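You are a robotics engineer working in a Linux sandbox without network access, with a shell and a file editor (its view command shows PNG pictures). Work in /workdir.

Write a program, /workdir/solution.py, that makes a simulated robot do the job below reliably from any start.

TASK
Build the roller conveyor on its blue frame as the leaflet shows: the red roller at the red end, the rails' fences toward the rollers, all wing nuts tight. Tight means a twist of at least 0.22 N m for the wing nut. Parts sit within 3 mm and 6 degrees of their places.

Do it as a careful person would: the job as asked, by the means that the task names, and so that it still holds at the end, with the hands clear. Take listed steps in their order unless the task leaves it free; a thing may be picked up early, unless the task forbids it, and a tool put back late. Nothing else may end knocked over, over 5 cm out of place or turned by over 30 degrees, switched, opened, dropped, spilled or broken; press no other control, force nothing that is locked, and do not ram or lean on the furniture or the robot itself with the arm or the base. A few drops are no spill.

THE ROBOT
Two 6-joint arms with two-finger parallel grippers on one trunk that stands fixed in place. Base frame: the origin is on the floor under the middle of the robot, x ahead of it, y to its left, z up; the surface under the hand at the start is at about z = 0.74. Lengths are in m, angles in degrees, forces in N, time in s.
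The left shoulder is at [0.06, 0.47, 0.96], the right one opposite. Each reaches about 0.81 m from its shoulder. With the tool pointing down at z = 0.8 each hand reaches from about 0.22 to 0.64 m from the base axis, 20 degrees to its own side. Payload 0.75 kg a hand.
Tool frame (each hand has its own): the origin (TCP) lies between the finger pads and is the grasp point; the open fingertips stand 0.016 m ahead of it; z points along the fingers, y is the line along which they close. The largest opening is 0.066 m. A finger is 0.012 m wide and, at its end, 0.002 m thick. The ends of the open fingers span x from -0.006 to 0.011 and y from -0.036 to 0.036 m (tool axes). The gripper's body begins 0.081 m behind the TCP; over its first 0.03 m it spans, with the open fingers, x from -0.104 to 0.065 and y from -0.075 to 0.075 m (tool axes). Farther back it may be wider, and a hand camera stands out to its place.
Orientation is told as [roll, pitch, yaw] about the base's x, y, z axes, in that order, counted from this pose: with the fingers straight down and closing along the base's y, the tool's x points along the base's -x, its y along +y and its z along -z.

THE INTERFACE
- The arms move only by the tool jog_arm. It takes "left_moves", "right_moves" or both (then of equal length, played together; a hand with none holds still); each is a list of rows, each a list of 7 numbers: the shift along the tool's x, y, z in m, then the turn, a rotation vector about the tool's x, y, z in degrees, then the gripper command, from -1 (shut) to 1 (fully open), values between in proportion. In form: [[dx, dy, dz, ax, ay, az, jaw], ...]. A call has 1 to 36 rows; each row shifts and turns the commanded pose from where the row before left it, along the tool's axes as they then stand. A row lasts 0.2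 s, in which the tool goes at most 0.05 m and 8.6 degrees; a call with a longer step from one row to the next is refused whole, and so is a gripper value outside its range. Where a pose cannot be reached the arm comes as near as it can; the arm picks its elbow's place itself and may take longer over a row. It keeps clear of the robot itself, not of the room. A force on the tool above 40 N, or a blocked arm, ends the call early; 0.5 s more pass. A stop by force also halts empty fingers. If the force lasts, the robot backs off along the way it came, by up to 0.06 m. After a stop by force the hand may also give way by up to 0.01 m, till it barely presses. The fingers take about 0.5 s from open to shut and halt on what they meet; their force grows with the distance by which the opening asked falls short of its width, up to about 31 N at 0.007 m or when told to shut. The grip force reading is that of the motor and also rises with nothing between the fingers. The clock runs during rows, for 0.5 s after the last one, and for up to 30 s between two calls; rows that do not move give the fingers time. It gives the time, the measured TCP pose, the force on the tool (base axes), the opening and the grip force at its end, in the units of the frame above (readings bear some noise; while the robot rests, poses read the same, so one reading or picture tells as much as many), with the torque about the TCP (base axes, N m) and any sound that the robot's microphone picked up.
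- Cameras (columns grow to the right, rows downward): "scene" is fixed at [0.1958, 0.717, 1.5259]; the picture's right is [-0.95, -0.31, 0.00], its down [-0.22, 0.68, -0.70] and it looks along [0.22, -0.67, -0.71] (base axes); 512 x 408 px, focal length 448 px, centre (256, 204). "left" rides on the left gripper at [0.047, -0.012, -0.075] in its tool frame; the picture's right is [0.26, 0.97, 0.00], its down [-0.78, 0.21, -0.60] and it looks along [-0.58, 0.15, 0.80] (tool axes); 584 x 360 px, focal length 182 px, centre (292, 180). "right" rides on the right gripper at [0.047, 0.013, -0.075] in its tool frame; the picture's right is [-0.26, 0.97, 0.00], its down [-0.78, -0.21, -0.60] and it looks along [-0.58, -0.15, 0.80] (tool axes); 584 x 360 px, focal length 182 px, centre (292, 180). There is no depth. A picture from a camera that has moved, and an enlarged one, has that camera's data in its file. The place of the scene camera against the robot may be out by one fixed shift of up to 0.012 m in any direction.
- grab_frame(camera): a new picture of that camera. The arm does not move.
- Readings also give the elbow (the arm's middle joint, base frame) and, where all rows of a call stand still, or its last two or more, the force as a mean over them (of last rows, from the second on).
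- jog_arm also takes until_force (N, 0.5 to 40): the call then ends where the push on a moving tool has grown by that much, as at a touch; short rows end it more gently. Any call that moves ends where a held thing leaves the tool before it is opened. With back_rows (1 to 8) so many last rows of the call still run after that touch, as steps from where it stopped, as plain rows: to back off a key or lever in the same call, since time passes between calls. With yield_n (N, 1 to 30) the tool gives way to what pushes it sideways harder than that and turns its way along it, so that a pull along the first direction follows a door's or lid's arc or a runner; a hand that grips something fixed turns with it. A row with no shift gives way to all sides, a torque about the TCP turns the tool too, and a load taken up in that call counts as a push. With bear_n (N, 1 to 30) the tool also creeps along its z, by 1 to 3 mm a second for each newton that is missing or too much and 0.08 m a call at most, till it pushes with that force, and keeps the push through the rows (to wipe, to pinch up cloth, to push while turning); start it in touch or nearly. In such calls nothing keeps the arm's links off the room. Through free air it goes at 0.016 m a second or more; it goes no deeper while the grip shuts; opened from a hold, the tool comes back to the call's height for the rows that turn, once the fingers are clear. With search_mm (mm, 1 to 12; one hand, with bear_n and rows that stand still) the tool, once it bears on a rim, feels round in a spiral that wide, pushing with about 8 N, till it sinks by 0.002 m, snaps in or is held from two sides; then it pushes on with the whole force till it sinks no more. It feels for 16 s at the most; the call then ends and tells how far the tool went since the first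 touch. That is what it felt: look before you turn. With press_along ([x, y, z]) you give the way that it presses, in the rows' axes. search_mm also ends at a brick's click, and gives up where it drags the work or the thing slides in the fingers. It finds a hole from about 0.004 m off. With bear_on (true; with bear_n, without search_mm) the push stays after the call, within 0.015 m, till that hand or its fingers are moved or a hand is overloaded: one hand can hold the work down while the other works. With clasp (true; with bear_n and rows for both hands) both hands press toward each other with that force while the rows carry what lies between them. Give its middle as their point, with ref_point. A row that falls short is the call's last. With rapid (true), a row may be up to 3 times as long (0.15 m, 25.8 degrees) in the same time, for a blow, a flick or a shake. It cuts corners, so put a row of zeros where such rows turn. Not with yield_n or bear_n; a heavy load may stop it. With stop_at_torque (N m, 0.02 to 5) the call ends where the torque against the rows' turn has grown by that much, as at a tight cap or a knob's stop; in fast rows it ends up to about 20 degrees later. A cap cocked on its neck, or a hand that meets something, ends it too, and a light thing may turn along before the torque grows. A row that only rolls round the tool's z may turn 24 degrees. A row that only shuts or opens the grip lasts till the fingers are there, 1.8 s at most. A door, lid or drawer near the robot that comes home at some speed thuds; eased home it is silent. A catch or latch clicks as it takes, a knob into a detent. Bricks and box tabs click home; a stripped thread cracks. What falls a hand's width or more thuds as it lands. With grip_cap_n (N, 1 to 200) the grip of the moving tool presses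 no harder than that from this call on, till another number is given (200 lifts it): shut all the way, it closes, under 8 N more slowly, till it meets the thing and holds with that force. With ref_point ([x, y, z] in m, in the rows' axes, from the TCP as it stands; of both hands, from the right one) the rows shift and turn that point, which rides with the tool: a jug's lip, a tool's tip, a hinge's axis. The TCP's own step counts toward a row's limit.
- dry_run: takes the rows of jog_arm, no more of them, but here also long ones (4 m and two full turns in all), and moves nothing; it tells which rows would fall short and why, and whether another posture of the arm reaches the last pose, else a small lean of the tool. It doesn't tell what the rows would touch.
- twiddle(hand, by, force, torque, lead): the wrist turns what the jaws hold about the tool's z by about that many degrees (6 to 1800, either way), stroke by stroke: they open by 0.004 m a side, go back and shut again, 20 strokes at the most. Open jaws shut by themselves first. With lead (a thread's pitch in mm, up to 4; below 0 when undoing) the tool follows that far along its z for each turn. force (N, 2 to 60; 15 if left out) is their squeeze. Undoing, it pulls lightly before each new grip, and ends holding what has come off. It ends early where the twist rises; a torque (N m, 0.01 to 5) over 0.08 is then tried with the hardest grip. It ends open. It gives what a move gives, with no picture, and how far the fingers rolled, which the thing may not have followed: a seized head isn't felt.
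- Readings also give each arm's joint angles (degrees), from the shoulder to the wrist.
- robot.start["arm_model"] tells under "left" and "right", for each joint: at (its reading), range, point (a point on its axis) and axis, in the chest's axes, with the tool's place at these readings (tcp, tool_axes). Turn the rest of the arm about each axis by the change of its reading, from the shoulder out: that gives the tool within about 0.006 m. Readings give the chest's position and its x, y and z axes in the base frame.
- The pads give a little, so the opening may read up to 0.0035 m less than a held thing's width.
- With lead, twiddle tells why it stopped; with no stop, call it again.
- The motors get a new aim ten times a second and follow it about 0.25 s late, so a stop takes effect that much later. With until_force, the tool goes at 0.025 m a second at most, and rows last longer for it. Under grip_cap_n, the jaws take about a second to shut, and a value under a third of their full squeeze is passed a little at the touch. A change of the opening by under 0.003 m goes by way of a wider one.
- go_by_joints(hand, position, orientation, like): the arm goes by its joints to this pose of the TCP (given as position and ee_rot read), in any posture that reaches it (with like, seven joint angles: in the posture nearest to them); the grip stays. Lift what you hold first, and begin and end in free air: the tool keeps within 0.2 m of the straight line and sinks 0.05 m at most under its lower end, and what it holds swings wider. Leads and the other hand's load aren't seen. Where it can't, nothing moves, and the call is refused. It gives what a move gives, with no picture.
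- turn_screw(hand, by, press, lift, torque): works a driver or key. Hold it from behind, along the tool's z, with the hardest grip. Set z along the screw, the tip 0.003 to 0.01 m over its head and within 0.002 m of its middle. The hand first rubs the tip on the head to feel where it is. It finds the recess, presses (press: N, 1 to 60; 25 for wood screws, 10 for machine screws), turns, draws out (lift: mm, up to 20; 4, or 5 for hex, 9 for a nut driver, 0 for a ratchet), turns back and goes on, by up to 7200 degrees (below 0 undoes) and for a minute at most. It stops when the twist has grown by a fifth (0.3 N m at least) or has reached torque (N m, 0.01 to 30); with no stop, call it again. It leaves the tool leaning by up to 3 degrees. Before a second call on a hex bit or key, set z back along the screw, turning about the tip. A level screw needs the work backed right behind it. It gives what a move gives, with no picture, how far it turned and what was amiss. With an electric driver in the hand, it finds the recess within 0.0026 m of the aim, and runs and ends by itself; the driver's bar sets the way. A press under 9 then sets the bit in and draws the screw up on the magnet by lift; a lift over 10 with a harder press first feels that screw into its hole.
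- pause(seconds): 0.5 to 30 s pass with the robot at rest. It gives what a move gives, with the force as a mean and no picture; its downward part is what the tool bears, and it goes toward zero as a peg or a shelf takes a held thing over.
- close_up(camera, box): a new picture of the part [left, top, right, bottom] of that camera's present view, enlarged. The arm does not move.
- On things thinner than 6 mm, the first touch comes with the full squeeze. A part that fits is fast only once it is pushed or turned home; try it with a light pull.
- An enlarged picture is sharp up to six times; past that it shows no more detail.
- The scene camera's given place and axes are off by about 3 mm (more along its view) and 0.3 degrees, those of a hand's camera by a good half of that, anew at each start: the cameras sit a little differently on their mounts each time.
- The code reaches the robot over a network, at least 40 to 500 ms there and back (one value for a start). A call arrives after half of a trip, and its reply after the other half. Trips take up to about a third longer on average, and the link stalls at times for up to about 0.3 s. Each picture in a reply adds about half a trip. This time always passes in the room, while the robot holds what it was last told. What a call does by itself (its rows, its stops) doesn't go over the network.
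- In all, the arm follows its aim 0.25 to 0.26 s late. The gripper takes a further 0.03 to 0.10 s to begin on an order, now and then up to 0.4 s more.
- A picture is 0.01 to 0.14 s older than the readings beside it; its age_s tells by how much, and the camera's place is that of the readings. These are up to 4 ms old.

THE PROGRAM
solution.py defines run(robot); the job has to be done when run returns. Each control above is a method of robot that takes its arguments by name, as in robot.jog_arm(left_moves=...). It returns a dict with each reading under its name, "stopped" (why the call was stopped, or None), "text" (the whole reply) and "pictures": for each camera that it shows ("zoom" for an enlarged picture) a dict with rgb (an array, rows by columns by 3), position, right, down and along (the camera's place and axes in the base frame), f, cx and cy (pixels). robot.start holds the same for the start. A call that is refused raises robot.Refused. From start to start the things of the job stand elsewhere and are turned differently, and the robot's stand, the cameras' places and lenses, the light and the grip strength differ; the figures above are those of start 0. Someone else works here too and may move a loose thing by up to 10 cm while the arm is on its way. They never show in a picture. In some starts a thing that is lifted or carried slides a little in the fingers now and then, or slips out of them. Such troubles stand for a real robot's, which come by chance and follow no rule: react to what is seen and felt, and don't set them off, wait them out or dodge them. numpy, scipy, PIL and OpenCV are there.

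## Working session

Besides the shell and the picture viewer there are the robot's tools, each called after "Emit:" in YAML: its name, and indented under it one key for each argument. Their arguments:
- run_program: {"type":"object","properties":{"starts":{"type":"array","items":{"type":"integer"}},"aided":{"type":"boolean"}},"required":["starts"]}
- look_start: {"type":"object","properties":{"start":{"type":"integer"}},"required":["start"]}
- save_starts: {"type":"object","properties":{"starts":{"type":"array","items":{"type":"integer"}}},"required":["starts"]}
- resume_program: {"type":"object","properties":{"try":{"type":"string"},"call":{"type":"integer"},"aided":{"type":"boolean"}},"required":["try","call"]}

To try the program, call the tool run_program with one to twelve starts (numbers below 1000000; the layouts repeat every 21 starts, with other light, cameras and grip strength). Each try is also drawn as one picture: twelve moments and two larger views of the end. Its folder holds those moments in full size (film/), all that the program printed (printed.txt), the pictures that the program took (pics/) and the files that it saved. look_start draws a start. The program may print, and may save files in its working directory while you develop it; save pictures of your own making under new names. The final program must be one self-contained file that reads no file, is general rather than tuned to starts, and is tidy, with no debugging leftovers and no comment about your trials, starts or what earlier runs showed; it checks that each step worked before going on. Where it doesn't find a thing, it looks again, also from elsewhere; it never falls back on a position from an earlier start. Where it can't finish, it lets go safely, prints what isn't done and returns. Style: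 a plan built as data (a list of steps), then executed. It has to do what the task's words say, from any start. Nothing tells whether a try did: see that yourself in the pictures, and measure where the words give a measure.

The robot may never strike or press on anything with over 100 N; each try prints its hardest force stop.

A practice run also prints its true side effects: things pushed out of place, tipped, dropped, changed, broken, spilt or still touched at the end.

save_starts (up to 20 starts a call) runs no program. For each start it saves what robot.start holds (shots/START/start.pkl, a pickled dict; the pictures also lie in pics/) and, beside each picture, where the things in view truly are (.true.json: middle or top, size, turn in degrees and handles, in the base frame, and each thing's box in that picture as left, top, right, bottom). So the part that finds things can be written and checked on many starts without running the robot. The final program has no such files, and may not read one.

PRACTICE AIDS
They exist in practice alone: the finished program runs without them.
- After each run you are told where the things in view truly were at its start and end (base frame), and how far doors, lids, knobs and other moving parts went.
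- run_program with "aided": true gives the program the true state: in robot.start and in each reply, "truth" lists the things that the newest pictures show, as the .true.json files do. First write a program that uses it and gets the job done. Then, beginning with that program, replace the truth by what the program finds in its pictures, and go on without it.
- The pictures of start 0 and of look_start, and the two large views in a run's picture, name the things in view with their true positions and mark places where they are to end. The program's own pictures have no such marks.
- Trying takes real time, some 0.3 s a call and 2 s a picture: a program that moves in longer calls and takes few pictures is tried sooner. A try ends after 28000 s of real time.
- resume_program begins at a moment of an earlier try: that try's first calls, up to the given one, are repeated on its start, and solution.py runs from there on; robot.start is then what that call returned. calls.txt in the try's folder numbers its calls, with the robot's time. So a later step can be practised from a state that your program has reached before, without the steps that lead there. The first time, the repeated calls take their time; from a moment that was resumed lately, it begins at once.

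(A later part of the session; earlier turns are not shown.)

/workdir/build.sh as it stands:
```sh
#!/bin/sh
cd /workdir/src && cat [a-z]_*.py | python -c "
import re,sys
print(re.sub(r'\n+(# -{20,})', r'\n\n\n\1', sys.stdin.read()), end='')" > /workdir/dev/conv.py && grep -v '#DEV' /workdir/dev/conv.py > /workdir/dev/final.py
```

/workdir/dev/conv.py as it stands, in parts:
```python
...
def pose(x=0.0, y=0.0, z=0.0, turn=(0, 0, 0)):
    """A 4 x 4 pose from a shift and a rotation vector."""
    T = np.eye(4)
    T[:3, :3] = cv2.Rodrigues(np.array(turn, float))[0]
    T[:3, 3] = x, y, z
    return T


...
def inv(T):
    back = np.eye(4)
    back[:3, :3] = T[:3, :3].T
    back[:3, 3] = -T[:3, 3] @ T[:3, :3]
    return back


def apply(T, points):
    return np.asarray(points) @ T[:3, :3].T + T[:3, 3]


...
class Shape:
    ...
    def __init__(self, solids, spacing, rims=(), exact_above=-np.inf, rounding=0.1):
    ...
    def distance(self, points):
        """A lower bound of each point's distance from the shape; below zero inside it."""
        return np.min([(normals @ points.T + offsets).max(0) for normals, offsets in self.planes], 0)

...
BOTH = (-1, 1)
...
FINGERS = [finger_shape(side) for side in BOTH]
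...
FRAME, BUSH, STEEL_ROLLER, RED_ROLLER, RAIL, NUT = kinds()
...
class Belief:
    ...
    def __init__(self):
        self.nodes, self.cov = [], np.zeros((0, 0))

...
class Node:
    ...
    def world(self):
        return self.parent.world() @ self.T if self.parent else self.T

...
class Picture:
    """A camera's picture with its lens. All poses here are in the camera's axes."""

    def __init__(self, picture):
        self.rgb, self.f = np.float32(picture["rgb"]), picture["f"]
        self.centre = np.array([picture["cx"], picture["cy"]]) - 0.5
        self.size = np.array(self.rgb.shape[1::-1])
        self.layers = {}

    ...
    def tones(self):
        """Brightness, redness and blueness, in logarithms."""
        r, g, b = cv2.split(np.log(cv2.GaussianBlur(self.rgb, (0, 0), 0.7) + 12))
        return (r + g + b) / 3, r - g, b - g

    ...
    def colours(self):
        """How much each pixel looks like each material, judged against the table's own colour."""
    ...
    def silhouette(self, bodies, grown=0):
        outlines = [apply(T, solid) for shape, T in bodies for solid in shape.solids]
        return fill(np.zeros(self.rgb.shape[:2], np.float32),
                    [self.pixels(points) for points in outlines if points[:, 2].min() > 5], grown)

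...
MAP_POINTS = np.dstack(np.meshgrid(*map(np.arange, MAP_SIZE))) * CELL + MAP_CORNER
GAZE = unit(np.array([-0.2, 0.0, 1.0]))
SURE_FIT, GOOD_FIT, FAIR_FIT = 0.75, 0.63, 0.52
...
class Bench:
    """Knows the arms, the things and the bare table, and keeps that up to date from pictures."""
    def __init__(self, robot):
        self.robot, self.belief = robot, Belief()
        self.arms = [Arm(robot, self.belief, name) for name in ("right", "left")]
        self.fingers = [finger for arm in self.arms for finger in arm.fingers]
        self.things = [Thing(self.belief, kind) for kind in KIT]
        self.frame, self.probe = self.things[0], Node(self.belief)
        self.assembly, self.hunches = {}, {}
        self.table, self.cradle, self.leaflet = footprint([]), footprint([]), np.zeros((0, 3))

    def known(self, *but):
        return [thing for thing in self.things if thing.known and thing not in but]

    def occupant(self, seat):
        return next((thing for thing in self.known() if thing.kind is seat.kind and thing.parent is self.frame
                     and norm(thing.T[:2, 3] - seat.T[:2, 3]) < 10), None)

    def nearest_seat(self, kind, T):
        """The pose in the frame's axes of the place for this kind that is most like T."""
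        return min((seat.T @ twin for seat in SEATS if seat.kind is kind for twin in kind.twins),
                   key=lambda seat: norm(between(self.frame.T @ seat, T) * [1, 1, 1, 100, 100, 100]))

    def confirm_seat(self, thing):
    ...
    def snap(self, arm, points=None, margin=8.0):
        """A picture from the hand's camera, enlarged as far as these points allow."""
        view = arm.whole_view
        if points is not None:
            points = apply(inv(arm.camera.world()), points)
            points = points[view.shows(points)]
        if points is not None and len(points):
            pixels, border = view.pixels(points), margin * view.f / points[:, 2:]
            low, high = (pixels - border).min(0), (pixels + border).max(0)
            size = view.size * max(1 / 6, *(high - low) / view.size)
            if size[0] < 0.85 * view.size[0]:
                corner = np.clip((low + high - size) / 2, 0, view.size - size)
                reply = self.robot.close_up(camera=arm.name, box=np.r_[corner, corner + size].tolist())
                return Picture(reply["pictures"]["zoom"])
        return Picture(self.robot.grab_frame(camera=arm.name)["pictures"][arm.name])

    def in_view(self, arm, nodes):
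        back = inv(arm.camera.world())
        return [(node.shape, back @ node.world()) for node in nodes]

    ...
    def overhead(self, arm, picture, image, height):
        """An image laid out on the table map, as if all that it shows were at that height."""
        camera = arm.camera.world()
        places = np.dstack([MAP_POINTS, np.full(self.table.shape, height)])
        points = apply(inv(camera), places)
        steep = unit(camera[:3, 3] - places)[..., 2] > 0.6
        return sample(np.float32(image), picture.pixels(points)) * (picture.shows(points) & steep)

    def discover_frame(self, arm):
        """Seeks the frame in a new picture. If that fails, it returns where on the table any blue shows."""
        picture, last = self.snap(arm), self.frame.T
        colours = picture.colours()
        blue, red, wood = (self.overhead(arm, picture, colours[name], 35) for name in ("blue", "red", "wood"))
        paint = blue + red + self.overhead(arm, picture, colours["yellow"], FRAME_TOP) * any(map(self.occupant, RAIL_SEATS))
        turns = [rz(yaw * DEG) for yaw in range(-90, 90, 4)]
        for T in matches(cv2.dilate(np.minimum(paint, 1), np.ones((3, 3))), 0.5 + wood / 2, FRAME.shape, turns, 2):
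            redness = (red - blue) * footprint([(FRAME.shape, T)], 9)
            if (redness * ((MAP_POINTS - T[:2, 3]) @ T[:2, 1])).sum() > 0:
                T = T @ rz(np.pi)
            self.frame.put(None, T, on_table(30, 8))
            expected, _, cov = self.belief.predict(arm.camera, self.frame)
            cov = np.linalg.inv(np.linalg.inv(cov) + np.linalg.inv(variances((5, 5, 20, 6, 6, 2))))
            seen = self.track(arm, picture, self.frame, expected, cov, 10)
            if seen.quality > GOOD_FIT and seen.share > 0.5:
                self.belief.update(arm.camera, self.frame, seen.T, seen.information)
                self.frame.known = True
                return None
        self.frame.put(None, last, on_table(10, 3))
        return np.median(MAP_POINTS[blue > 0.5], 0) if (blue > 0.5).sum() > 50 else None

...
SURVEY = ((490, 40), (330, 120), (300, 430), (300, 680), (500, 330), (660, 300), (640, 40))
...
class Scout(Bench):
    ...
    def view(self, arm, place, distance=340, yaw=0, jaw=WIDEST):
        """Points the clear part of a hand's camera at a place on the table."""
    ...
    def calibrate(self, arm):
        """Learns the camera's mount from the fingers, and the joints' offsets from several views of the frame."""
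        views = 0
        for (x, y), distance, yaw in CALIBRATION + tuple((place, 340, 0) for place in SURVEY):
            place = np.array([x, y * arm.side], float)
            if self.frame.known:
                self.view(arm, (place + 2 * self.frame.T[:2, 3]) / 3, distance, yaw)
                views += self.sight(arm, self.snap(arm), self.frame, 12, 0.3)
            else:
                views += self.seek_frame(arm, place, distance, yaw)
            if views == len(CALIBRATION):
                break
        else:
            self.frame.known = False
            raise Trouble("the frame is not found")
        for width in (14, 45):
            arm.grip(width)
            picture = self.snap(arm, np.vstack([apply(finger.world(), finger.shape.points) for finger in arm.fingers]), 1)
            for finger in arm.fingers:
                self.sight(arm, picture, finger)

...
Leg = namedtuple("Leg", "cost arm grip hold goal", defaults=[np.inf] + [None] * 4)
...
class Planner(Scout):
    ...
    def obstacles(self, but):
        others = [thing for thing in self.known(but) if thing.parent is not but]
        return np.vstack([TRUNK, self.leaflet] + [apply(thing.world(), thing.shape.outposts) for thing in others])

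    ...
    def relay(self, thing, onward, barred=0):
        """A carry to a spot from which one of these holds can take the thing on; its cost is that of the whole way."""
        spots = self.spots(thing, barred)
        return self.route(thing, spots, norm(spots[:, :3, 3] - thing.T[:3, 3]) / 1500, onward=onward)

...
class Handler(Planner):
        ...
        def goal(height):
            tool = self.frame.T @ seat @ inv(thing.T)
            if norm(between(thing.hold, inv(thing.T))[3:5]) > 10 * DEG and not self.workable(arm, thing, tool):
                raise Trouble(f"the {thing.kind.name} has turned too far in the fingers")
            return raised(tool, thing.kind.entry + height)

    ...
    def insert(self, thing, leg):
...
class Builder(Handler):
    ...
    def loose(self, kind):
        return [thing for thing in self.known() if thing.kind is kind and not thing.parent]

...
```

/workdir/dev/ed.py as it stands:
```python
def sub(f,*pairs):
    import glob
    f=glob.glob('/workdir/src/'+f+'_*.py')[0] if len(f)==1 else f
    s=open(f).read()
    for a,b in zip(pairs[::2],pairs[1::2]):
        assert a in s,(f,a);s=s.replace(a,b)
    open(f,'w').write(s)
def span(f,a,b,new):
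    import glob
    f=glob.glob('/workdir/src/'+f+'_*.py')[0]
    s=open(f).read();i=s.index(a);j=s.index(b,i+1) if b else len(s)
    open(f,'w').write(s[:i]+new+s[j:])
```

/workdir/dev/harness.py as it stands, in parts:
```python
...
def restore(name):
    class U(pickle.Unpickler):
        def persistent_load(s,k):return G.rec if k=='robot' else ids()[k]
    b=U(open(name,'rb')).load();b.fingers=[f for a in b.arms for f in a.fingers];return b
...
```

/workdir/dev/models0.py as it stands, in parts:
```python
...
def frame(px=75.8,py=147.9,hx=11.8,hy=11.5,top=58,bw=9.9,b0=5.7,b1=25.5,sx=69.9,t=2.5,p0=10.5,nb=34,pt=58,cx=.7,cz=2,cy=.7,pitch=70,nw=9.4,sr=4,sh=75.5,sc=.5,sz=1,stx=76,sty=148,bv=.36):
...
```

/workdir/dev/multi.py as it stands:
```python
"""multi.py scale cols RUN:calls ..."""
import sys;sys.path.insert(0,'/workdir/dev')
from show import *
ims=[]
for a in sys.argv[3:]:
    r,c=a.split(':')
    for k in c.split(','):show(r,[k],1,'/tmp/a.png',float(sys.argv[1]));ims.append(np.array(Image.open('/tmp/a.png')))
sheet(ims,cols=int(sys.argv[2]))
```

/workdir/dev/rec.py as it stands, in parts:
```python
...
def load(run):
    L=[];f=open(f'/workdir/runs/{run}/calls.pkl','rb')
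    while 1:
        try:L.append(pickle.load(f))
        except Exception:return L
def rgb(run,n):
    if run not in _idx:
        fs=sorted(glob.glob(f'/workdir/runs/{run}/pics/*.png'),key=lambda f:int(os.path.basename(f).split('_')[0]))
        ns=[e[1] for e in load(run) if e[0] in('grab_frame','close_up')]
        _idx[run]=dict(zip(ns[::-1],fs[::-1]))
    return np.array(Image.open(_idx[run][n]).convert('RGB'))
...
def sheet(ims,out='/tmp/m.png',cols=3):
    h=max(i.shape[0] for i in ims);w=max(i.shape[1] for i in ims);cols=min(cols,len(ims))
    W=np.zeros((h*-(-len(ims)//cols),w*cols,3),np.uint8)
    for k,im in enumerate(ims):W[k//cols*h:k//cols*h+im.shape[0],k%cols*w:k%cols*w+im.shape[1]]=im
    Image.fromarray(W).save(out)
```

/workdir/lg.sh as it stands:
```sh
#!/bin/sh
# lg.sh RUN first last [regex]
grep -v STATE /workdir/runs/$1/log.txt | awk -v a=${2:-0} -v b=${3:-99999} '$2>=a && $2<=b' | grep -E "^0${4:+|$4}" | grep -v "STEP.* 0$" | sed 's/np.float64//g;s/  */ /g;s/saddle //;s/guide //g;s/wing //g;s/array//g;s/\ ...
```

```bash
cd /workdir; export OMP_NUM_THREADS=1 OPENBLAS_NUM_THREADS=1; ./lg.sh 032_start138 575 596 'see|gripped|settle'; echo; ./lg.sh 032_start134 1298 1312 'see|gripped|settle'; echo; ./lg.sh 032_start119 571 648 'see|gripped|settle'; python dev/multi.py 0.66 3 032_start138:582,585,588,589,590,594
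```

```text
575 892s see nut q 0.74 sh 1.00 chi 0 [0.3 -0.8 -0.1] [-0 -0 -0.6]
575 892s pick nut [677 -430 0] right cost 2.65 lean 15 w 16 to [426 24 0]
578 907s see nut q 0.80 sh 1.00 chi 0 [-0.3 -0.2 -0.1] [-0 0 -0.2]
580 909s settle 1 [0.82 -0.28 3.4 ] [-1.21 1.14 -0.43]
582 911s see nut q 0.78 sh 1.00 chi 1 [0.3 0.1 0.2] [0 -0 0.2]
587 918s settle 1 [0.75 0.02 0.31] [-0.8 0.59 -0.11]
588 919s gripped 15.90 23.10
590 921s see nut q 0.89 sh 0.97 chi 2 [0.3 -0.1 0.6] [-1.9 0.7 -0.2]
591 923s TROUBLE the right arm was stopped: stopped in row 8 (right hand): the held thing left the tool; the commanded pose is now the measured one
591 923s STEP 10 lay the other parts ready for the hands that will fit them 1
594 932s see frame q 0.83 sh 0.79 chi 1 [-1.1 0.1 -0.5] [-0.2 0 -0.5]
596 937s see frame q 0.00 sh 0.00 chi 0 [0 0 0] [0 0 0]

1298 1914s tight 10 63.23
1298 1914s pick nut [491 -137 0] right cost 0.74 lean 0 w 16 to [248 21 62]
1301 1926s see nut q 0.86 sh 1.00 chi 1 [1.1 0 0.1] [0 -0 -0.1]
1303 1928s settle 1 [0.01 1.25 2.91] [-1.15 -1.92 0.08]
1305 1930s see nut q 0.87 sh 1.00 chi 1 [0.2 0.4 -0.1] [-0 0 0]
1309 1934s settle 1 [-0.51 0.63 -0.35] [-0.06 -0.89 -0.12]
1310 1935s gripped 15.90 31.00
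1311 1937s TROUBLE the nut has slipped out
1311 1937s STEP 22 screw a nut tight at the red end 1

571 941s see nut q 0.89 sh 1.00 chi 1 [-0.2 1.2 0.7] [0 0 0.5]
571 941s pick nut [743 -344 0] right cost 6.44 lean 36 w 9 to [390 24 0]
574 956s see nut q 0.89 sh 0.99 chi 3 [2.2 -0.4 0.1] [-0 0 1]
577 960s settle 1 [-0.6 1.4 -0.31] [2.26 -0.66 -0.59]
579 962s see nut q 0.41 sh 0.78 chi 1 [0.3 -0.3 -0 ] [0 0 0.1]
579 962s settle 1 [-0.75 0.43 -0.72] [0.12 -0.06 0.28]
580 964s gripped 8.50 28.70
582 966s see nut q 0.58 sh 0.63 chi 1 [0.2 -0.5 -0.3] [1.2 -0.4 0.9]
585 976s see nut q 0.60 sh 0.63 chi 0 [0 -0.1 0 ] [0.2 -0.1 0.2]
587 980s TROUBLE the right arm was stopped: stopped in row 5 (right hand): the force on the tool passed its limit at 46 N (the readings are from aft
587 980s STEP 10 lay the other parts ready for the hands that will fit them 1
590 990s see nut q 0.57 sh 0.65 chi 0 [-0.1 -0 0 ] [0 0.2 0.1]
595 998s see nut q 0.89 sh 0.88 chi 0 [0.8 0.1 0.3] [-0 -0 -0.4]
598 1005s see frame q 0.83 sh 0.84 chi 1 [-0.9 -0 -0.6] [-0.1 0 -0.1]
598 1005s pick nut [749 -342 0] right cost 6.05 lean 35 w 9 to [390 42 -0]
600 1015s see nut q 0.84 sh 1.00 chi 1 [1 0.7 0.3] [0 0 -0.1]
602 1018s settle 1 [1.05 -0.46 0.9 ] [0.69 0.8 -0.26]
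604 1020s see nut q 0.86 sh 0.84 chi 2 [-0.3 0.2 -0.6] [0 -0 0.1]
607 1024s settle 1 [-0.02 -0.63 -0.09] [0.19 0.53 -0.14]
608 1026s gripped 8.40 29.00
610 1028s see nut q 0.68 sh 0.75 chi 3 [0.5 -0.7 0.2] [1.3 -0.8 -0.4]
613 1038s see nut q 0.69 sh 0.75 chi 1 [0.1 -0.2 0.1] [-0.3 -0.4 -0.2]
615 1042s TROUBLE the right arm was stopped: stopped in row 5 (right hand): the force on the tool passed its limit at 40 N (the readings are from af
615 1042s STEP 10 lay the other parts ready for the hands that will fit them 2
618 1052s see nut q 0.66 sh 0.71 chi 0 [0.1 -0.1 0 ] [-0 -0.1 -0 ]
623 1060s see nut q 0.88 sh 1.00 chi 0 [-0.2 -0.8 0 ] [-0 -0 0.5]
626 1068s see frame q 0.83 sh 0.84 chi 1 [0.6 0.2 -0.4] [-0 -0.1 -0 ]
626 1068s pick nut [750 -338 0] right cost 6.14 lean 35 w 9 to [390 42 -0]
628 1077s see nut q 0.87 sh 1.00 chi 0 [-0.1 0.2 0.3] [0 0 -0.2]
630 1080s settle 1 [0.91 -0.53 2.98] [1.26 1.24 -0.15]
632 1082s see nut q 0.84 sh 0.86 chi 0 [0 -0.1 -0.1] [0 0 0.1]
637 1089s settle 1 [0.14 -0.34 -0.1 ] [0.95 0.06 0.02]
638 1090s gripped 8.40 29.10
640 1092s see nut q 0.74 sh 0.73 chi 1 [0 -0.2 0.6] [0.2 -1.1 0.1]
643 1103s see nut q 0.73 sh 0.74 chi 0 [-0 -0.1 -0 ] [0.2 0.1 -0.1]
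```

View /tmp/m.png

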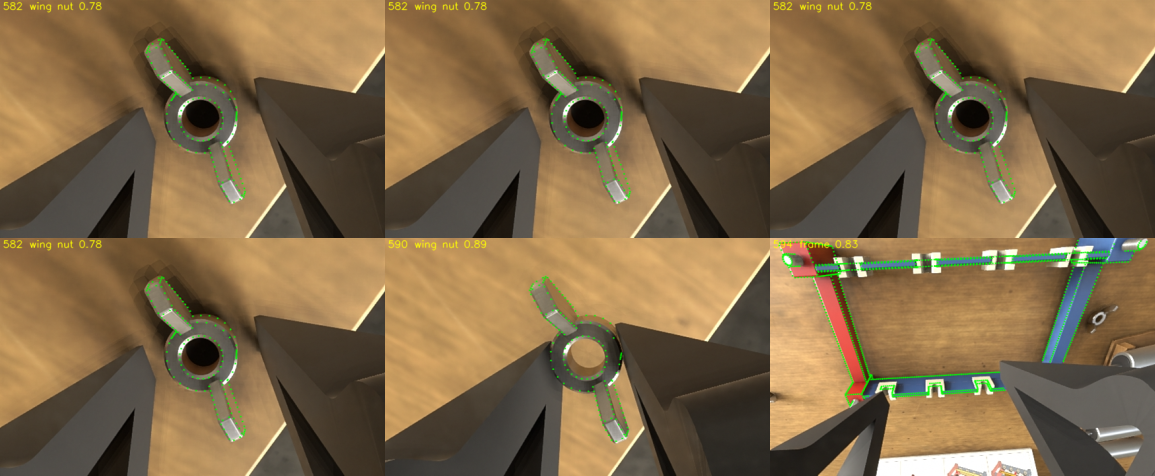

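View /workdir/runs/032_start138/film.png

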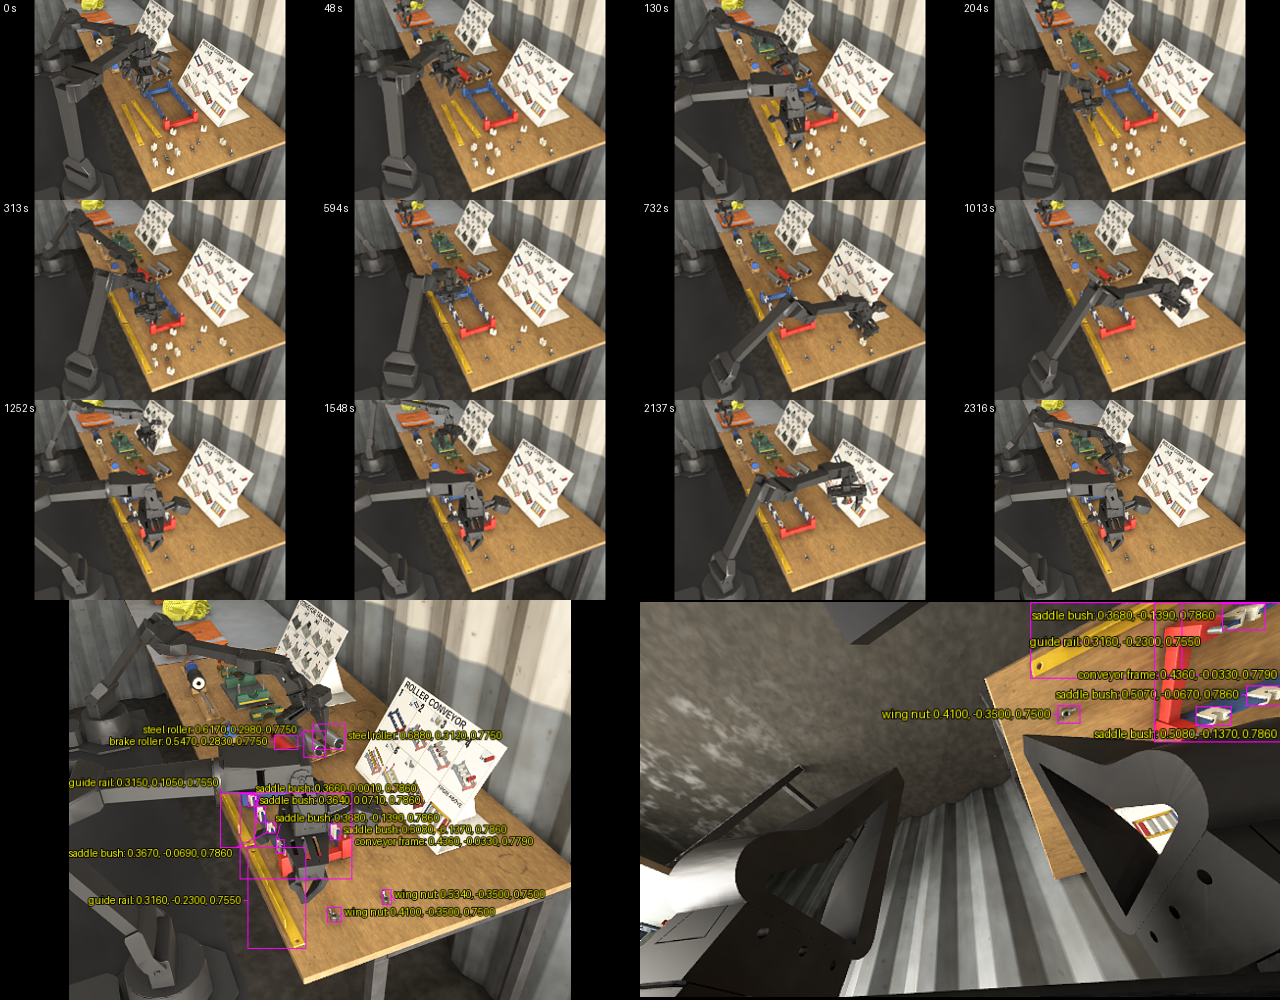

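```bash
cd /workdir; export OMP_NUM_THREADS=1 OPENBLAS_NUM_THREADS=1; python - <<'E'
import sys;sys.path.insert(0,'dev')
from rec import *
for e in load('032_start119'):
    if e[0]=='jog_arm' and (583<=e[1]<=589 or 611<=e[1]<=616 or 641<=e[1]<=648):
        r=e[3];print(e[1],len(e[2]['right_moves']),r['right_position'],r['right_ee_rot'],r['right_ft_force'],r['right_moment'],r['right_joint angles'],r['right_opening'])
E
python dev/multi.py 0.66 3 032_start119:585,613,643; sed -n 1,94p src/d_*.py; grep -n 'PALM' -A4 src/a_*.py
```

```text
583 36 [0.3678, 0.03, 0.8191] [-39.5, 11.0, 86.6] [-0.2, -0.2, 2.4] [-0.08, 0.09, 0.02] [71.2, 57.4, 0.0, 52.3, -42.9, 73.8, -5.6] 0.0084
584 3 [0.3699, 0.0312, 0.8069] [-40.2, 10.5, 86.6] [-1.1, -0.7, 7.1] [-0.17, 0.17, -0.01] [71.2, 58.7, 0.0, 52.5, -43.8, 72.3, -4.0] 0.0084
586 5 [0.382, 0.0368, 0.7985] [-40.2, 7.0, 85.0] [-2.7, -10.8, 22.5] [0.4, 0.9, 0.2] [70.0, 60.5, 0.0, 50.2, -43.5, 70.2, -1.9] 0.0083
587 5 [0.3853, 0.0389, 0.7974] [-41.1, 7.1, 85.1] [-2.1, -4.4, 3.0] [0.21, 0.11, 0.11] [70.0, 61.4, 0.0, 48.9, -44.4, 70.4, -1.9] 0.0085
588 36 [0.7195, -0.3356, 0.828] [-34.1, 12.3, 91.7] [1.4, 0.7, 2.6] [-0.03, 0.12, 0.06] [17.0, 56.7, 0.0, 49.8, -26.7, 45.2, -64.3] 0.0085
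589 4 [0.7184, -0.3361, 0.7888] [-34.0, 12.4, 91.5] [-2.1, -0.9, 2.7] [-0.04, 0.1, 0.04] [17.0, 60.3, 0.0, 50.4, -28.8, 41.7, -61.4] 0.0085
611 36 [0.3706, 0.0473, 0.8544] [-39.2, -1.4, 95.3] [-0.8, -0.8, 2.2] [-0.1, 0.07, 0.0] [69.8, 46.4, 0.0, 66.2, -42.9, 55.7, -3.8] 0.0084
612 5 [0.372, 0.0474, 0.8023] [-39.2, -1.1, 95.7] [-2.0, -3.0, 6.3] [-0.15, 0.2, -0.02] [69.6, 51.5, 0.0, 66.9, -45.9, 51.4, 0.7] 0.0084
614 5 [0.382, 0.0519, 0.7982] [-40.1, -3.4, 95.9] [0.6, -2.8, 26.5] [-0.57, 0.98, 0.14] [68.7, 52.4, 0.0, 66.6, -47.4, 48.6, 2.6] 0.0081
615 5 [0.3914, 0.0537, 0.7922] [-40.9, -4.3, 95.6] [4.1, 6.1, -2.8] [0.07, 0.11, 0.06] [67.9, 53.8, 0.0, 65.4, -48.7, 47.4, 3.9] 0.0081
616 36 [0.723, -0.3335, 0.8409] [-32.9, -0.7, 101.6] [-0.8, 0.2, 3.1] [-0.03, 0.13, -0.07] [11.4, 54.4, 0.0, 50.7, 0.9, 42.0, -90.5] 0.0081
641 36 [0.3674, 0.0438, 0.8507] [-38.7, -1.1, 95.8] [-0.1, -2.6, 2.1] [-0.01, 0.07, 0.05] [69.7, 45.7, 0.0, 68.0, -42.8, 54.8, -3.8] 0.0083
642 5 [0.3691, 0.045, 0.8038] [-38.8, -0.8, 96.2] [-1.6, -3.6, 7.9] [-0.19, 0.19, 0.03] [69.7, 50.7, 0.0, 68.1, -45.7, 51.1, 0.3] 0.0083
644 5 [0.3815, 0.054, 0.7985] [-40.2, -3.9, 95.9] [-1.3, -9.8, 22.3] [-0.48, 0.84, 0.1] [68.8, 52.4, 0.0, 66.5, -47.7, 48.2, 3.1] 0.0084
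645 5 [0.3979, 0.0593, 0.7881] [-41.7, -6.0, 95.7] [2.8, -9.2, 33.1] [-1.01, 1.83, 0.25] [67.5, 55.1, 0.0, 64.1, -50.1, 45.9, 5.5] 0.0084
646 9 [0.4015, 0.0592, 0.7842] [-41.6, -6.5, 95.3] [3.7, -2.4, 15.7] [-0.41, 1.02, 0.06] [67.1, 55.7, 0.0, 63.7, -50.0, 45.4, 5.9] 0.0084
647 3 [0.4064, 0.0576, 0.7859] [-41.5, -6.9, 94.9] [7.4, 6.6, 13.9] [-0.51, 1.06, 0.06] [66.6, 55.5, 0.0, 63.6, -49.8, 45.2, 5.7] 0.0178
648 6 [0.3992, 0.0494, 0.7913] [-38.9, -5.6, 93.9] [3.8, 7.5, -5.8] [0.08, 0.02, -0.01] [66.5, 53.8, 0.0, 64.7, -45.7, 47.0, 2.5] 0.02

# ---------------------------------------------------------------- arms

UPPER_ARM, ELBOW_JOG, FOREARM, HAND = 300.0, 60.0, 300.0, 200.0
JOINT_AXES = (2, 1, 1, 2, 1, 2)
LINKS = (pose(), pose(ELBOW_JOG, 0, UPPER_ARM), pose(z=FOREARM), pose(), pose(), pose(z=HAND))
JOINT_MIN = np.array([-120, -80, 15, -100, 15, -166]) * DEG
JOINT_MAX = np.array([120, 68, 150, 100, 118, 166]) * DEG
LONGEST_REACH = 600.0
WIDEST = 66.0


def chain(shoulder, q):
    """The tool's pose and each joint's motion about the world's origin."""
    T, motions = pose(*shoulder), np.zeros((6, 6))
    places = np.zeros((6, 3))
    for j, (axis, link) in enumerate(zip(JOINT_AXES, LINKS)):
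        places[j], motions[3:, j] = T[:3, 3], T[:3, axis]
        T = T @ pose(turn=np.eye(3)[axis] * q[j]) @ link
    motions[:3] = np.cross(places, motions[3:].T).T
    return T, motions


def joints_for(shoulder, T, longest=605.0):
    """Joint angles for one tool pose or a stack of them, and how far the wrist would be from the shoulder."""
    wrist = T[..., :3, 3] - HAND * T[..., :3, 2] - shoulder
    reach = norm(wrist)
    span, upper = np.clip(reach, 50, longest), np.hypot(UPPER_ARM, ELBOW_JOG)
    slope, waist = np.arccos(wrist[..., 2] / reach), np.arctan2(wrist[..., 1], wrist[..., 0])
    lift = slope - np.arccos((upper ** 2 + span ** 2 - FOREARM ** 2) / (2 * upper * span))
    lift = lift - np.arctan2(ELBOW_JOG, UPPER_ARM)
    pitch = slope + np.arccos((FOREARM ** 2 + span ** 2 - upper ** 2) / (2 * FOREARM * span))
    R = Rotation.from_euler("ZY", np.stack([waist, pitch], -1)).inv().as_matrix() @ T[..., :3, :3]
    return np.stack([waist, lift, pitch - lift, np.arctan2(R[..., 1, 2], R[..., 0, 2]),
                     np.arccos(R[..., 2, 2]), np.arctan2(R[..., 2, 1], -R[..., 2, 0])], -1), reach


class Joints(Node):
    """The tool's pose by the joints' readings and their offsets."""

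    def __init__(self, belief, shoulder):
        self.shoulder, self.reading, self.offset = shoulder, np.zeros(6), np.zeros(6)
        super().__init__(belief)
        belief.blur(self, np.diag((np.array([1.2, 1, 1, 3.5, 2.5, 3]) * DEG) ** 2))

    def own_motions(self):
        return self.axes

    def nudge(self, by):
        self.offset = self.offset + by
        self.T, self.axes = chain(self.shoulder, self.reading + self.offset)


class Arm:
    """Moves one arm by its joints, leading each by the slack that its friction gives it."""

    WOBBLE = np.array([0.5, 0.5, 0.5, 0.12, 0.12, 0.12])
    SAG = np.array([0, 0.4, 0, 0, 0, 0]) * DEG
    SLACK = np.array([0.3, 0.72, 0.42, 0.1, 0.08, 0.22]) * DEG
    TRIAL_SHIFTS = np.array(list(product(*[np.linspace(-8, 8, 33)] * 3))) * [1, 1, 2.5]

    def __init__(self, robot, belief, name):
        self.robot, self.name = robot, name
        self.side = 1 if name == "left" else -1
        self.shoulder = np.array([60, 470 * self.side, 960 - TABLE_Z])
        self.joints = Joints(belief, self.shoulder)
        self.tool = Node(belief, self.joints, spread=self.WOBBLE)
        self.fingers = [Node(belief, self.tool, shape=shape) for shape in FINGERS]
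        self.read(robot.start)
        picture = robot.start["pictures"][name]
        u, _, vt = np.linalg.svd(np.c_[picture["right"], picture["down"], picture["along"]])
        lens = pose(*(np.array(picture["position"]) * 1000 - TABLE_Z * UP))
        lens[:3, :3] = u @ vt
        self.camera = Node(belief, self.tool, inv(self.tool.world()) @ lens, (2, 2, 2, 0.25, 0.25, 0.25))
        self.whole_view = Picture(picture)
        self.aim, self.jaw = self.joints.reading, WIDEST

    @property
    def q(self):
        return self.joints.reading + self.joints.offset

    def read(self, reply):
        T = pose(*(np.array(reply[self.name + "_position"]) * 1000 - TABLE_Z * UP))
        T[:3, :3] = Rotation.from_euler("xyz", reply[self.name + "_ee_rot"], degrees=True).as_matrix() * [-1, 1, -1]
        reading = joints_for(self.shoulder, T)[0]
        kept = 0.99 * np.exp(-norm(reading - self.joints.reading) / (30 * DEG))
        self.tool.T = moved(pose(), kept * between(pose(), self.tool.T))
        self.tool.loosen(self.WOBBLE * np.sqrt(1 - kept ** 2), kept)
        self.joints.reading = reading
        self.joints.nudge(0)
        self.reply, self.opening = reply, reply[self.name + "_opening"] * 1000
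        for side, finger in zip(BOTH, self.fingers):
            finger.put(self.tool, pose(y=side * self.opening / 2), (0.05, 0.2, 0.05, 0.05, 0.05, 0.05))

227:PALM = Shape([box((-104, 65), about(0, 75), (-130, -81)), box((30, 72), about(0, 47), (-100, -58))], 15)
228-
```

View /tmp/m.png

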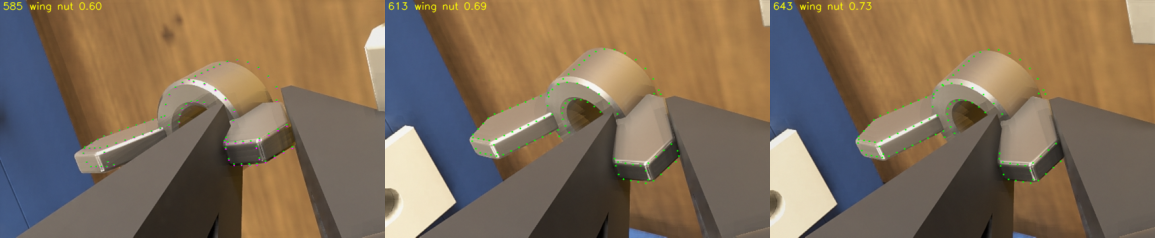

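```bash
cd /workdir; export OMP_NUM_THREADS=1 OPENBLAS_NUM_THREADS=1; sed -n 88,228p src/a_*.py; python - <<'E'
import sys;sys.path.insert(0,'dev')
from harness import *
b=restore('runs/032_start119/state_9.pkl')
print(b.frame.T)
nut=max(b.loose(NUT),key=lambda t:t.T[0,3]);print(nut.T[:3,3])
right,left=b.arms
onward=[Leg(0,left,g,g.T) for g in NUT.grips if g.fitting]
leg=b.relay(nut,onward);tool=leg.goal@leg.hold;print(leg.cost,leg.goal[:3,3],tool)
ob=b.obstacles(nut)
for side,sh in zip(BOTH,FINGERS):
    T=tool@pose(y=side*21/2);d=sh.distance(apply(inv(T),ob));print(d.min(),ob[d.argmin()])
    dense=np.vstack([apply(t.world(),t.shape.points) for t in b.known(nut)]);d=sh.distance(apply(inv(T),dense));print(d.min(),dense[d.argmin()])
E
```

```text
def adjoint(T):
    """Maps a small motion in the axes of T to the same motion about the world's origin."""
    A = np.zeros((6, 6))
    A[:3, :3] = A[3:, 3:] = T[:3, :3]
    A[:3, 3:] = np.cross(T[:3, 3], T[:3, :3].T).T
    return A


def ramp(value, zero, one):
    return np.clip((value - zero) / (one - zero), 0, 1)


# ---------------------------------------------------------------- shapes

class Shape:
    """A union of convex solids, with sample points along its edges and along rims that are drawn on it."""

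    def __init__(self, solids, spacing, rims=(), exact_above=-np.inf, rounding=0.1):
        self.solids, self.rounding = [np.array(solid, float) for solid in solids], rounding
        self.corners = np.vstack(self.solids)
        self.middle = (self.corners.min(0) + self.corners.max(0)) / 2
        self.radius = norm(self.corners - self.middle).max()
        self.lengthwise = np.eye(3)[np.ptp(self.corners, axis=0).argmax()]
        self.planes, rows = [], []
        for solid in self.solids:
            hull = ConvexHull(solid)
            self.planes.append(np.hsplit(np.unique(hull.equations.round(6), axis=0), [3]))
            for (i, k), j in np.ndenumerate(hull.neighbors):
                n1, n2 = hull.equations[[i, j], :3]
                if j > i and n1 @ n2 < 0.9995:
                    a, b = solid[np.delete(hull.simplices[i], k)]
                    count = max(1, round(norm(b - a) / spacing))
                    rows += [(a + (b - a) * (m + 0.5) / count, unit(b - a), n1, n2) for m in range(count)]
        for rim in map(np.array, rims):
            face = unit(np.cross(rim[1] - rim[0], rim[2] - rim[1]))
            rows += [((a + b) / 2, unit(b - a), face, face) for a, b in zip(rim, np.roll(rim, 1, 0))]
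        rows = np.array([row for row in rows if row[0][2] > exact_above])
        for face in (2, 3):
            rows = rows[self.distance(rows[:, 0] + 0.2 * rows[:, face]) > 0.05]
        self.points, self.along, self.face1, self.face2 = rows.transpose(1, 0, 2)
        self.outposts = self.points[np.unique((self.points / 4).round(), axis=0, return_index=True)[1]]
        bend = (self.face1 * self.face2).sum(1)
        self.sharp = (bend < 0.75) | (bend > 0.9999)
        self.crosswise = (abs(self.along @ self.lengthwise) < 0.8) & (self.radius > 70)

    def distance(self, points):
        """A lower bound of each point's distance from the shape; below zero inside it."""
        return np.min([(normals @ points.T + offsets).max(0) for normals, offsets in self.planes], 0)

    def hides(self, points, eye, grown):
        """Which points lie behind the shape, made thicker by `grown`, as seen from the eye."""
        rays, hidden = (eye - points).T, np.zeros(len(points), bool)
        for normals, offsets in self.planes:
            height = normals @ eye + offsets[:, 0] - grown
            nearness = normals / height[:, None] @ rays
            hidden |= nearness[height > 0].min(0, initial=np.inf) > nearness[height < 0].max(0, initial=1)
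        return hidden


BOTH = (-1, 1)
NOTCH_X, NOTCH_YS = 69.9, (-105, -35, 35, 105)
STUD_X, STUD_Y, STUD_TOP = 76.0, 148.0, 77.5
FRAME_TOP, RAIL_THICKNESS = 60.0, 3.0
FRAME_HALF_X, FRAME_HALF_Y = 88.0, 160.0


def box(xs, ys, zs):
    return list(product(xs, ys, zs))


def about(middle, half):
    return middle - half, middle + half


def ring(radius, z, count=24, x=0, y=0):
    return [(x + radius * np.cos(a), y + radius * np.sin(a), z) for a in np.arange(count) * 2 * np.pi / count]


def frame_shape():
    """x runs across the conveyor and y along it, with the red end at -y."""
    solids = [box(about(0, STUD_X), about(end * 147.9, 9.9), (7.7, 27.5)) for end in BOTH]
    for side, end in product(BOTH, BOTH):
        x, y = side * 75.8, end * 147.9
        solids.append(box(about(x, 11.65), about(y, 11.35), (2, FRAME_TOP - 0.15)))
        stud = (16, side * STUD_X, end * STUD_Y)
        solids.append(ring(4, 58, *stud) + ring(4, STUD_TOP - 1, *stud) + ring(3.2, STUD_TOP, *stud))
    cuts = [-137] + [y for notch in NOTCH_YS for y in about(notch, 9.4)] + [137]
    for x in about(0, NOTCH_X):
        solids.append(box(about(x, 2.5), about(0, 137), (12.5, 36)))
        for a, b in zip(cuts[::2], cuts[1::2]):
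            solids.append(box(about(x, 2.5), (a, b), (35, 58)) + box(about(x, 1.8), (a + 0.7, b - 0.7), [FRAME_TOP]))
    return Shape(solids, 3)


def bush_shape():
    """x runs along the side plate that it sits on, y along the axle."""
    solids = []
    for ys, half, z0 in (((-7, -3.15), 12.85, 0), ((3.15, 7), 12.85, 0), ((-3.5, 3.5), 8.9, 4)):
        solids.append(box(about(0, half), ys, (z0, 13.25)))
        prong = ((4.45, z0), (half, z0), (half, 27.3), (5.55, 27.3), (4.45, 25.4))
        solids += [[(side * x, y, z) for x, z in prong for y in ys] for side in BOTH]
    for side, start in product(BOTH, (0, 30, 60)):
        arc = [(4.45 * np.sin(a * DEG), 17.7 - 4.45 * np.cos(a * DEG)) for a in (start, start + 30)]
        solids.append([(side * x, y, z) for x, z in arc + [(5.5, 12.3)] for y in about(0, 7)])
    return Shape(solids, 1.5)


def roller_shape():
    """The axle runs along x."""
    tube, discs, axle = [(20, 57.7, 40), (18.8, 58.9, 40)], [(15.7, 60.1, 32)], [(4, 77.4, 16)]
    return Shape([[(end * z, x, y) for rim in rims for x, y, z in ring(*rim) for end in BOTH]
                  for rims in (tube, discs, axle)], 3)


def rail_shape():
    """x runs along the rail, and the fence stands at +y."""
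    solids = [box(about(0, 160), about(0, 11.85), (0, RAIL_THICKNESS)), box(about(0, 107.4), (9.25, 11.85), (0, 29.8))]
    return Shape(solids, 3, [ring(4.7, RAIL_THICKNESS, x=x) for x in about(0, STUD_Y)])


def nut_shape():
    """The wings stand out along x."""
    wing = ((6.4, 1.9), (10.3, 1.9), (19.2, 13.4), (18, 20), (12.7, 20), (6.4, 10.2))
    solids = [[(side * x, y, z) for x, z in wing for y in about(0, 1.55)] for side in BOTH]
    return Shape(solids + [ring(8.1, 0) + ring(8, 10.6)], 1.5, [ring(5, 10.6)], rounding=0.2)


def finger_shape(side):
    """One finger in tool axes, with the gripper shut."""
    def slab(outline):
        return [(x, side * (0.07 + 0.1 * (16.6 - z) + out), z) for x, z, thick in outline for out in (0, thick)]
    waist = [(19.7, -40, 21.1), (-21.7, -40, 21.1)]
    knuckle = [(x, z, 19) for x, z, _ in ring(7.9, 0, 16, 23, -53.4)]
    return Shape([slab(waist + [(8.63, 16.6, 1.1), (-1.74, 16.6, 1.1)]),
                  slab(waist + knuckle + [(-27.3, -56, 21.1), (-27.3, -68, 21.1)])], 2, exact_above=-36)


FINGERS = [finger_shape(side) for side in BOTH]
FINGERTIP = np.array([3.45, 0, 16.6])
PALM = Shape([box((-104, 65), about(0, 75), (-130, -81)), box((30, 72), about(0, 47), (-100, -58))], 15)

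[[  1.    -0.02  -0.   417.1 ]
 [  0.02   1.     0.   -29.9 ]
 [  0.    -0.     1.    -0.08]
 [  0.     0.     0.     1.  ]]
[ 742.78 -343.86    0.  ]
6.012808503898139 [390.  42.  -0.] [[  0.05  -0.82   0.57 368.58]
 [ -1.     0.     0.09  44.25]
 [ -0.07  -0.57  -0.82  24.49]
 [  0.     0.     0.     1.  ]]
8.800128865090766 [353.35  10.21  59.11]
8.800128865090766 [353.35  10.21  59.11]
1.0578019095697808 [338.3   60.74  41.25]
0.9532440757370161 [338.3   60.74  42.73]
```

```bash
cd /workdir; export OMP_NUM_THREADS=1 OPENBLAS_NUM_THREADS=1; cat dev/ed.py; python - <<'E'
import sys;sys.path.insert(0,'dev')
from ed import *
sub('a','''        self.outposts = self.points[np.unique((self.points / 4).round(), axis=0, return_index=True)[1]]
''','''        inner = np.vstack([lattice(solid.min(0), solid.max(0), 9) for solid in self.solids])
        body = np.vstack([self.points, inner[self.distance(inner) < 0]])
        self.outposts = body[np.unique((body / 4).round(), axis=0, return_index=True)[1]]
''','''class Shape:
    """A union of convex solids, with sample points along its edges and along rims that are drawn on it."""
''','''def lattice(low, high, spacing):
    counts = np.ceil((high - low) / spacing)
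    return low + (np.array(list(product(*map(np.arange, counts)))) + 0.5) * (high - low) / counts


class Shape:
    """A union of convex solids. Its points lie along its edges and along rims that are drawn on it; its outposts
    are sparser and stand for its whole body."""
''')
sub('e','''    def __init__(self, picture):
        self.rgb, self.f = np.float32(picture["rgb"]), picture["f"]
''','''    def __init__(self, picture, gains=1):
        self.rgb, self.f = np.float32(picture["rgb"]) * np.float32(gains), picture["f"]
''')
sub('f','''GAZE = unit''','''BENCH_MIDDLE = (abs(MAP_POINTS - (450, 0)) < (170, 380)).all(-1)
WOOD_REDNESS, WOOD_BLUENESS = (0.17, 0.3), (-0.45, -0.28)
GAZE = unit''','''np.zeros((0, 3))

''','''np.zeros((0, 3))
        self.gains = {arm: self.white_balance(arm) for arm in self.arms}

    def white_balance(self, arm):
        """The colour gains with which a hand's camera shows the table in a hue that wood can have."""
        picture = arm.whole_view
        open_view = 1 - picture.silhouette(self.in_view(arm, self.fingers), 4)
        table = BENCH_MIDDLE & (self.overhead(arm, picture, open_view, 0) > 0.5)
        if not table.any():
            return 1
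        red, blue = (np.median(self.overhead(arm, picture, tone, 0)[table]) for tone in picture.tones()[1:])
        return np.exp([np.clip(red, *WOOD_REDNESS) - red, 0, np.clip(blue, *WOOD_BLUENESS) - blue])

''','''Picture(reply["pictures"]["zoom"])''','''Picture(reply["pictures"]["zoom"], self.gains[arm])''',
'''["pictures"][arm.name])''','''["pictures"][arm.name], self.gains[arm])''')
E
./build.sh; cat > dev/cast3.py <<'E'
import sys;sys.path.insert(0,'dev')
from harness import *
import glob
R={(d,c):m for d,c,m,_ in pickle.load(open('/tmp/cast2.pkl','rb'))}
class Rb:pass
D=[]
for d in sorted({d for d,c in R}):
    if not os.path.exists(f'runs/{d}/calls.pkl'):continue
    r=Rb();r.start=pickle.load(open(f'runs/{d}/calls.pkl','rb'))[3]
    if 'left' not in (r.start.get('pictures') or {}) or r.start['clock']>0:continue
    b=Bench(r)
    for arm in b.arms:
        p=arm.whole_view;ov=1-p.silhouette(b.in_view(arm,b.fingers),4);t=BENCH_MIDDLE&(b.overhead(arm,p,ov,0)>.5)
        h=np.array([np.median(b.overhead(arm,p,x,0)[t]) for x in p.tones()[1:]]);m=R[d,arm.name][1:3];D.append(np.r_[h,h-m])
        if abs(np.log(b.gains[arm])).max()>.025:print(d,arm.name,t.sum(),h,m,b.gains[arm])
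D=np.array(D);print(len(D),D.mean(0),D.std(0),D.min(0),D.max(0))
E
python dev/cast3.py
```

```text
def sub(f,*pairs):
    import glob
    f=glob.glob('/workdir/src/'+f+'_*.py')[0] if len(f)==1 else f
    s=open(f).read()
    for a,b in zip(pairs[::2],pairs[1::2]):
        assert a in s,(f,a);s=s.replace(a,b)
    open(f,'w').write(s)
def span(f,a,b,new):
    import glob
    f=glob.glob('/workdir/src/'+f+'_*.py')[0]
    s=open(f).read();i=s.index(a);j=s.index(b,i+1) if b else len(s)
    open(f,'w').write(s[:i]+new+s[j:])
022_start12 right 9927 [ 0.26 -0.48] [ 0.26 -0.44] [1.   1.   1.03]
024_start23 right 15414 [ 0.35 -0.5 ] [ 0.35 -0.5 ] [0.95 1.   1.06]
027_start59 right 3355 [ 0.16 -0.23] [ 0.25 -0.39] [1.01 1.   0.95]
032_start110 left 19372 [ 0.51 -0.55] [ 0.5 -0.5] [0.81 1.   1.1 ]
114 [ 0.24 -0.38  0.   -0.02] [0.04 0.05 0.01 0.02] [ 0.15 -0.55 -0.09 -0.07] [ 0.51 -0.23  0.02  0.16]
```

```bash
cd /workdir; export OMP_NUM_THREADS=1 OPENBLAS_NUM_THREADS=1; python - <<'E'
import sys;sys.path.insert(0,'dev')
from ed import *
span('f','        self.gains = {arm','    def known(','\n')
sub('f','self.gains[arm]','arm.gains','''    def discover_frame(''','''    def balance_white(self, arm):
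        """Sets the camera's colour gains such that the table in its view has a hue that wood can have."""
        picture = self.snap(arm)
        open_view = 1 - picture.silhouette(self.in_view(arm, arm.fingers), 4)
        table = BENCH_MIDDLE & (self.overhead(arm, picture, open_view, 0) > 0.5)
        if table.any():
            red, blue = (np.median(self.overhead(arm, picture, tone, 0)[table]) for tone in picture.tones()[1:])
            arm.gains *= np.exp([np.clip(red, *WOOD_REDNESS) - red, 0, np.clip(blue, *WOOD_BLUENESS) - blue])

    def discover_frame(''')
sub('d','self.whole_view = Picture(picture)','self.whole_view, self.gains = Picture(picture), np.ones(3)')
sub('g','''        views = 0
''','''        self.view(arm, np.array(SURVEY[0]) * (1, arm.side))
        self.balance_white(arm)
        views = 0
''')
E
./build.sh; cat > dev/cols.py <<'E'
import sys;sys.path.insert(0,'/workdir/dev')
from show import *
ims=[]
for a in sys.argv[1:]:
  run,ns=a.split(':');L=load(run);pics={e[1]:e for e in L if e[0] in('grab_frame','close_up')}
  for n in map(int,ns.split(',')):
    p=Picture(picture(run,pics[n]),[.82,1,1.06]);c=p.colours();l,r,b=p.tones()
    wood=(r>0.1)&(r<.6)&(b<-.2)&(b>-2.6*r);print(n,np.median(r[wood]),np.median(b[wood]))
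    ims+=[p.rgb.clip(0,255).astype(np.uint8),np.uint8(255*np.dstack([c['grey'],c['wood'],c['grey']])),np.uint8(255*np.dstack([np.maximum(c['red'],c['yellow']),c['yellow'],c['blue']]))]
sheet([cv2.resize(i,None,fx=.7,fy=.7) for i in ims],cols=3)
E
python dev/cols.py 032_start110:104,111,128; cat dev/dry.py | head -70
```

```text
104 0.2869177 -0.37185133
111 0.27450585 -0.3751073
128 0.2784196 -0.337016
"""dry.py [-v] N|RUN ... : plans the whole job offline on synthetic layouts"""
import sys;sys.path.insert(0,'/workdir/dev')
from mapview import *
FR=[(511,69),(520,80),(510,80),(520,70),(530,90),(530,-30),(510,-30),(510,-20),(461,170),(510,-40),(520,-40),(510,60),(570,-30),(520,-50),(500,-30),(520,-20),(510,110),(520,110),(510,80),(560,20)]
ims=[]
class Dry(Builder):
    random=np.random.default_rng(0);variety=0
    def centre_rollers(s):s.txt+=' ctr'+str([round(float(min([99]+[l.cost for l in s.holds(r,r.world(),s.obstacles(r),True)])),1) for r in map(s.occupant,ROLLER_SEATS)])
    def pick(s,thing,leg):
        if not leg.arm:raise Trouble('no grip %s %s'%(thing.kind.name,thing.T[:2,3]))
        l=[round(np.arccos(-(thing.T@leg.hold)[2,2])/DEG),round(np.arccos(-(leg.goal@leg.hold)[2,2])/DEG)]
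        LOG(0,'pick',thing.kind.name,thing.T[:2,3].round(),leg.arm.name,leg.cost,'lean',l,'w',leg.grip.width,leg.grip.cost,'to',leg.goal[:2,3].round())
        s.txt+=f' {thing.kind.name.split()[-1][:2]}{leg.arm.name[0].upper()}{l[0]}'+(f'/{l[1]}' if l[0]!=l[1] else '')+'!'*(leg.grip.cost>1)
    def shift(s,thing,leg):s.pick(thing,leg);thing.T=leg.goal;s.txt+='*'
    def insert(s,thing,leg):thing.parent,thing.T=s.frame,inv(s.frame.T)@leg.goal
    start_nut=insert
    def tighten(s,t):pass
    def slide_frame(s,d):
        legs=[s.handhold(a,d) for a in s.arms]
        s.frame.T=s.frame.T@pose(x=d);s.txt+=f' <{d:.0f}'+''.join(f' c{l.cost:.1f}/{np.arccos(-l.hold[2,2])/DEG if l.arm else 99:.0f}' for l in legs)+'>'
        if not s.shown:ims.append(cv2.resize(mapimg(s),None,fx=.55,fy=.55,interpolation=cv2.INTER_AREA));s.shown=1
def synth(n):
    b=restore('/workdir/runs/012_start0/state_survey.pkl');x,y=FR[n];b.frame.T=pose(x,y);rng=np.random.default_rng(n)
    for t in b.things[1:]:t.known=False
    K={'saddle bush':BUSH,'steel roller':STEEL_ROLLER,'brake roller':RED_ROLLER,'guide rail':RAIL,'wing nut':NUT}
    for t in truth(n):
        k=K[t['name']];th=b.missing(k)[0];th.known=True
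        th.T=pose(*np.array(t['centre'][:2])*1000)@rz((t['yaw']+(180 if k is RAIL else 90 if 'roller' in k.name else 0))*DEG)@k.rests[0]
    for th in b.missing(RED_ROLLER):
        R=sorted([t for t in b.known() if t.kind is STEEL_ROLLER],key=lambda t:t.T[0,3]);th.T=(R[0].T+R[1].T)/2;th.known=True
    for th in b.missing(NUT):
        while 1:
            p=np.array([x+rng.uniform(-220,140),y+rng.uniform(-420,-190)])
            if min(t.shape.distance(apply(inv(t.T),[[*p,5]]))[0] for t in b.known())>38:break
        th.T=pose(*p)@rz(rng.uniform(0,3.14));th.known=True
    P=MAP_POINTS-[x,y]
    b.table=np.uint8((P[...,0]>-264)&(P[...,1]>-440)&~((P[...,0]>max([135]+[t.T[0,3]-x+25 for t in b.known() if abs(t.T[1,3]-y)<235]))&(abs(P[...,1])<215)))
    return b
if __name__=='__main__':
  G.level=0 if '-v' in sys.argv else -1
  for r in [a for a in sys.argv[1:] if a!='-v']:
    b=synth(int(r)) if r.isdigit() else restore(f'/workdir/runs/{r}/state_survey.pkl');b.__class__=Dry;b.chart();t=time.time();b.txt='';b.shown=0;b.home=b.frame.T[:3,3]
    try:
        for st in PLAN[1:-1]:getattr(b,st.action.__name__)(*st.arguments)
    except Trouble as e:b.txt+=f' TROUBLE {e}'
    print(r,'%.0fs'%(time.time()-t),b.txt,flush=True)
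  if ims:sheet(ims,'/tmp/dry%s.png'%sys.argv[-1],cols=7)
```

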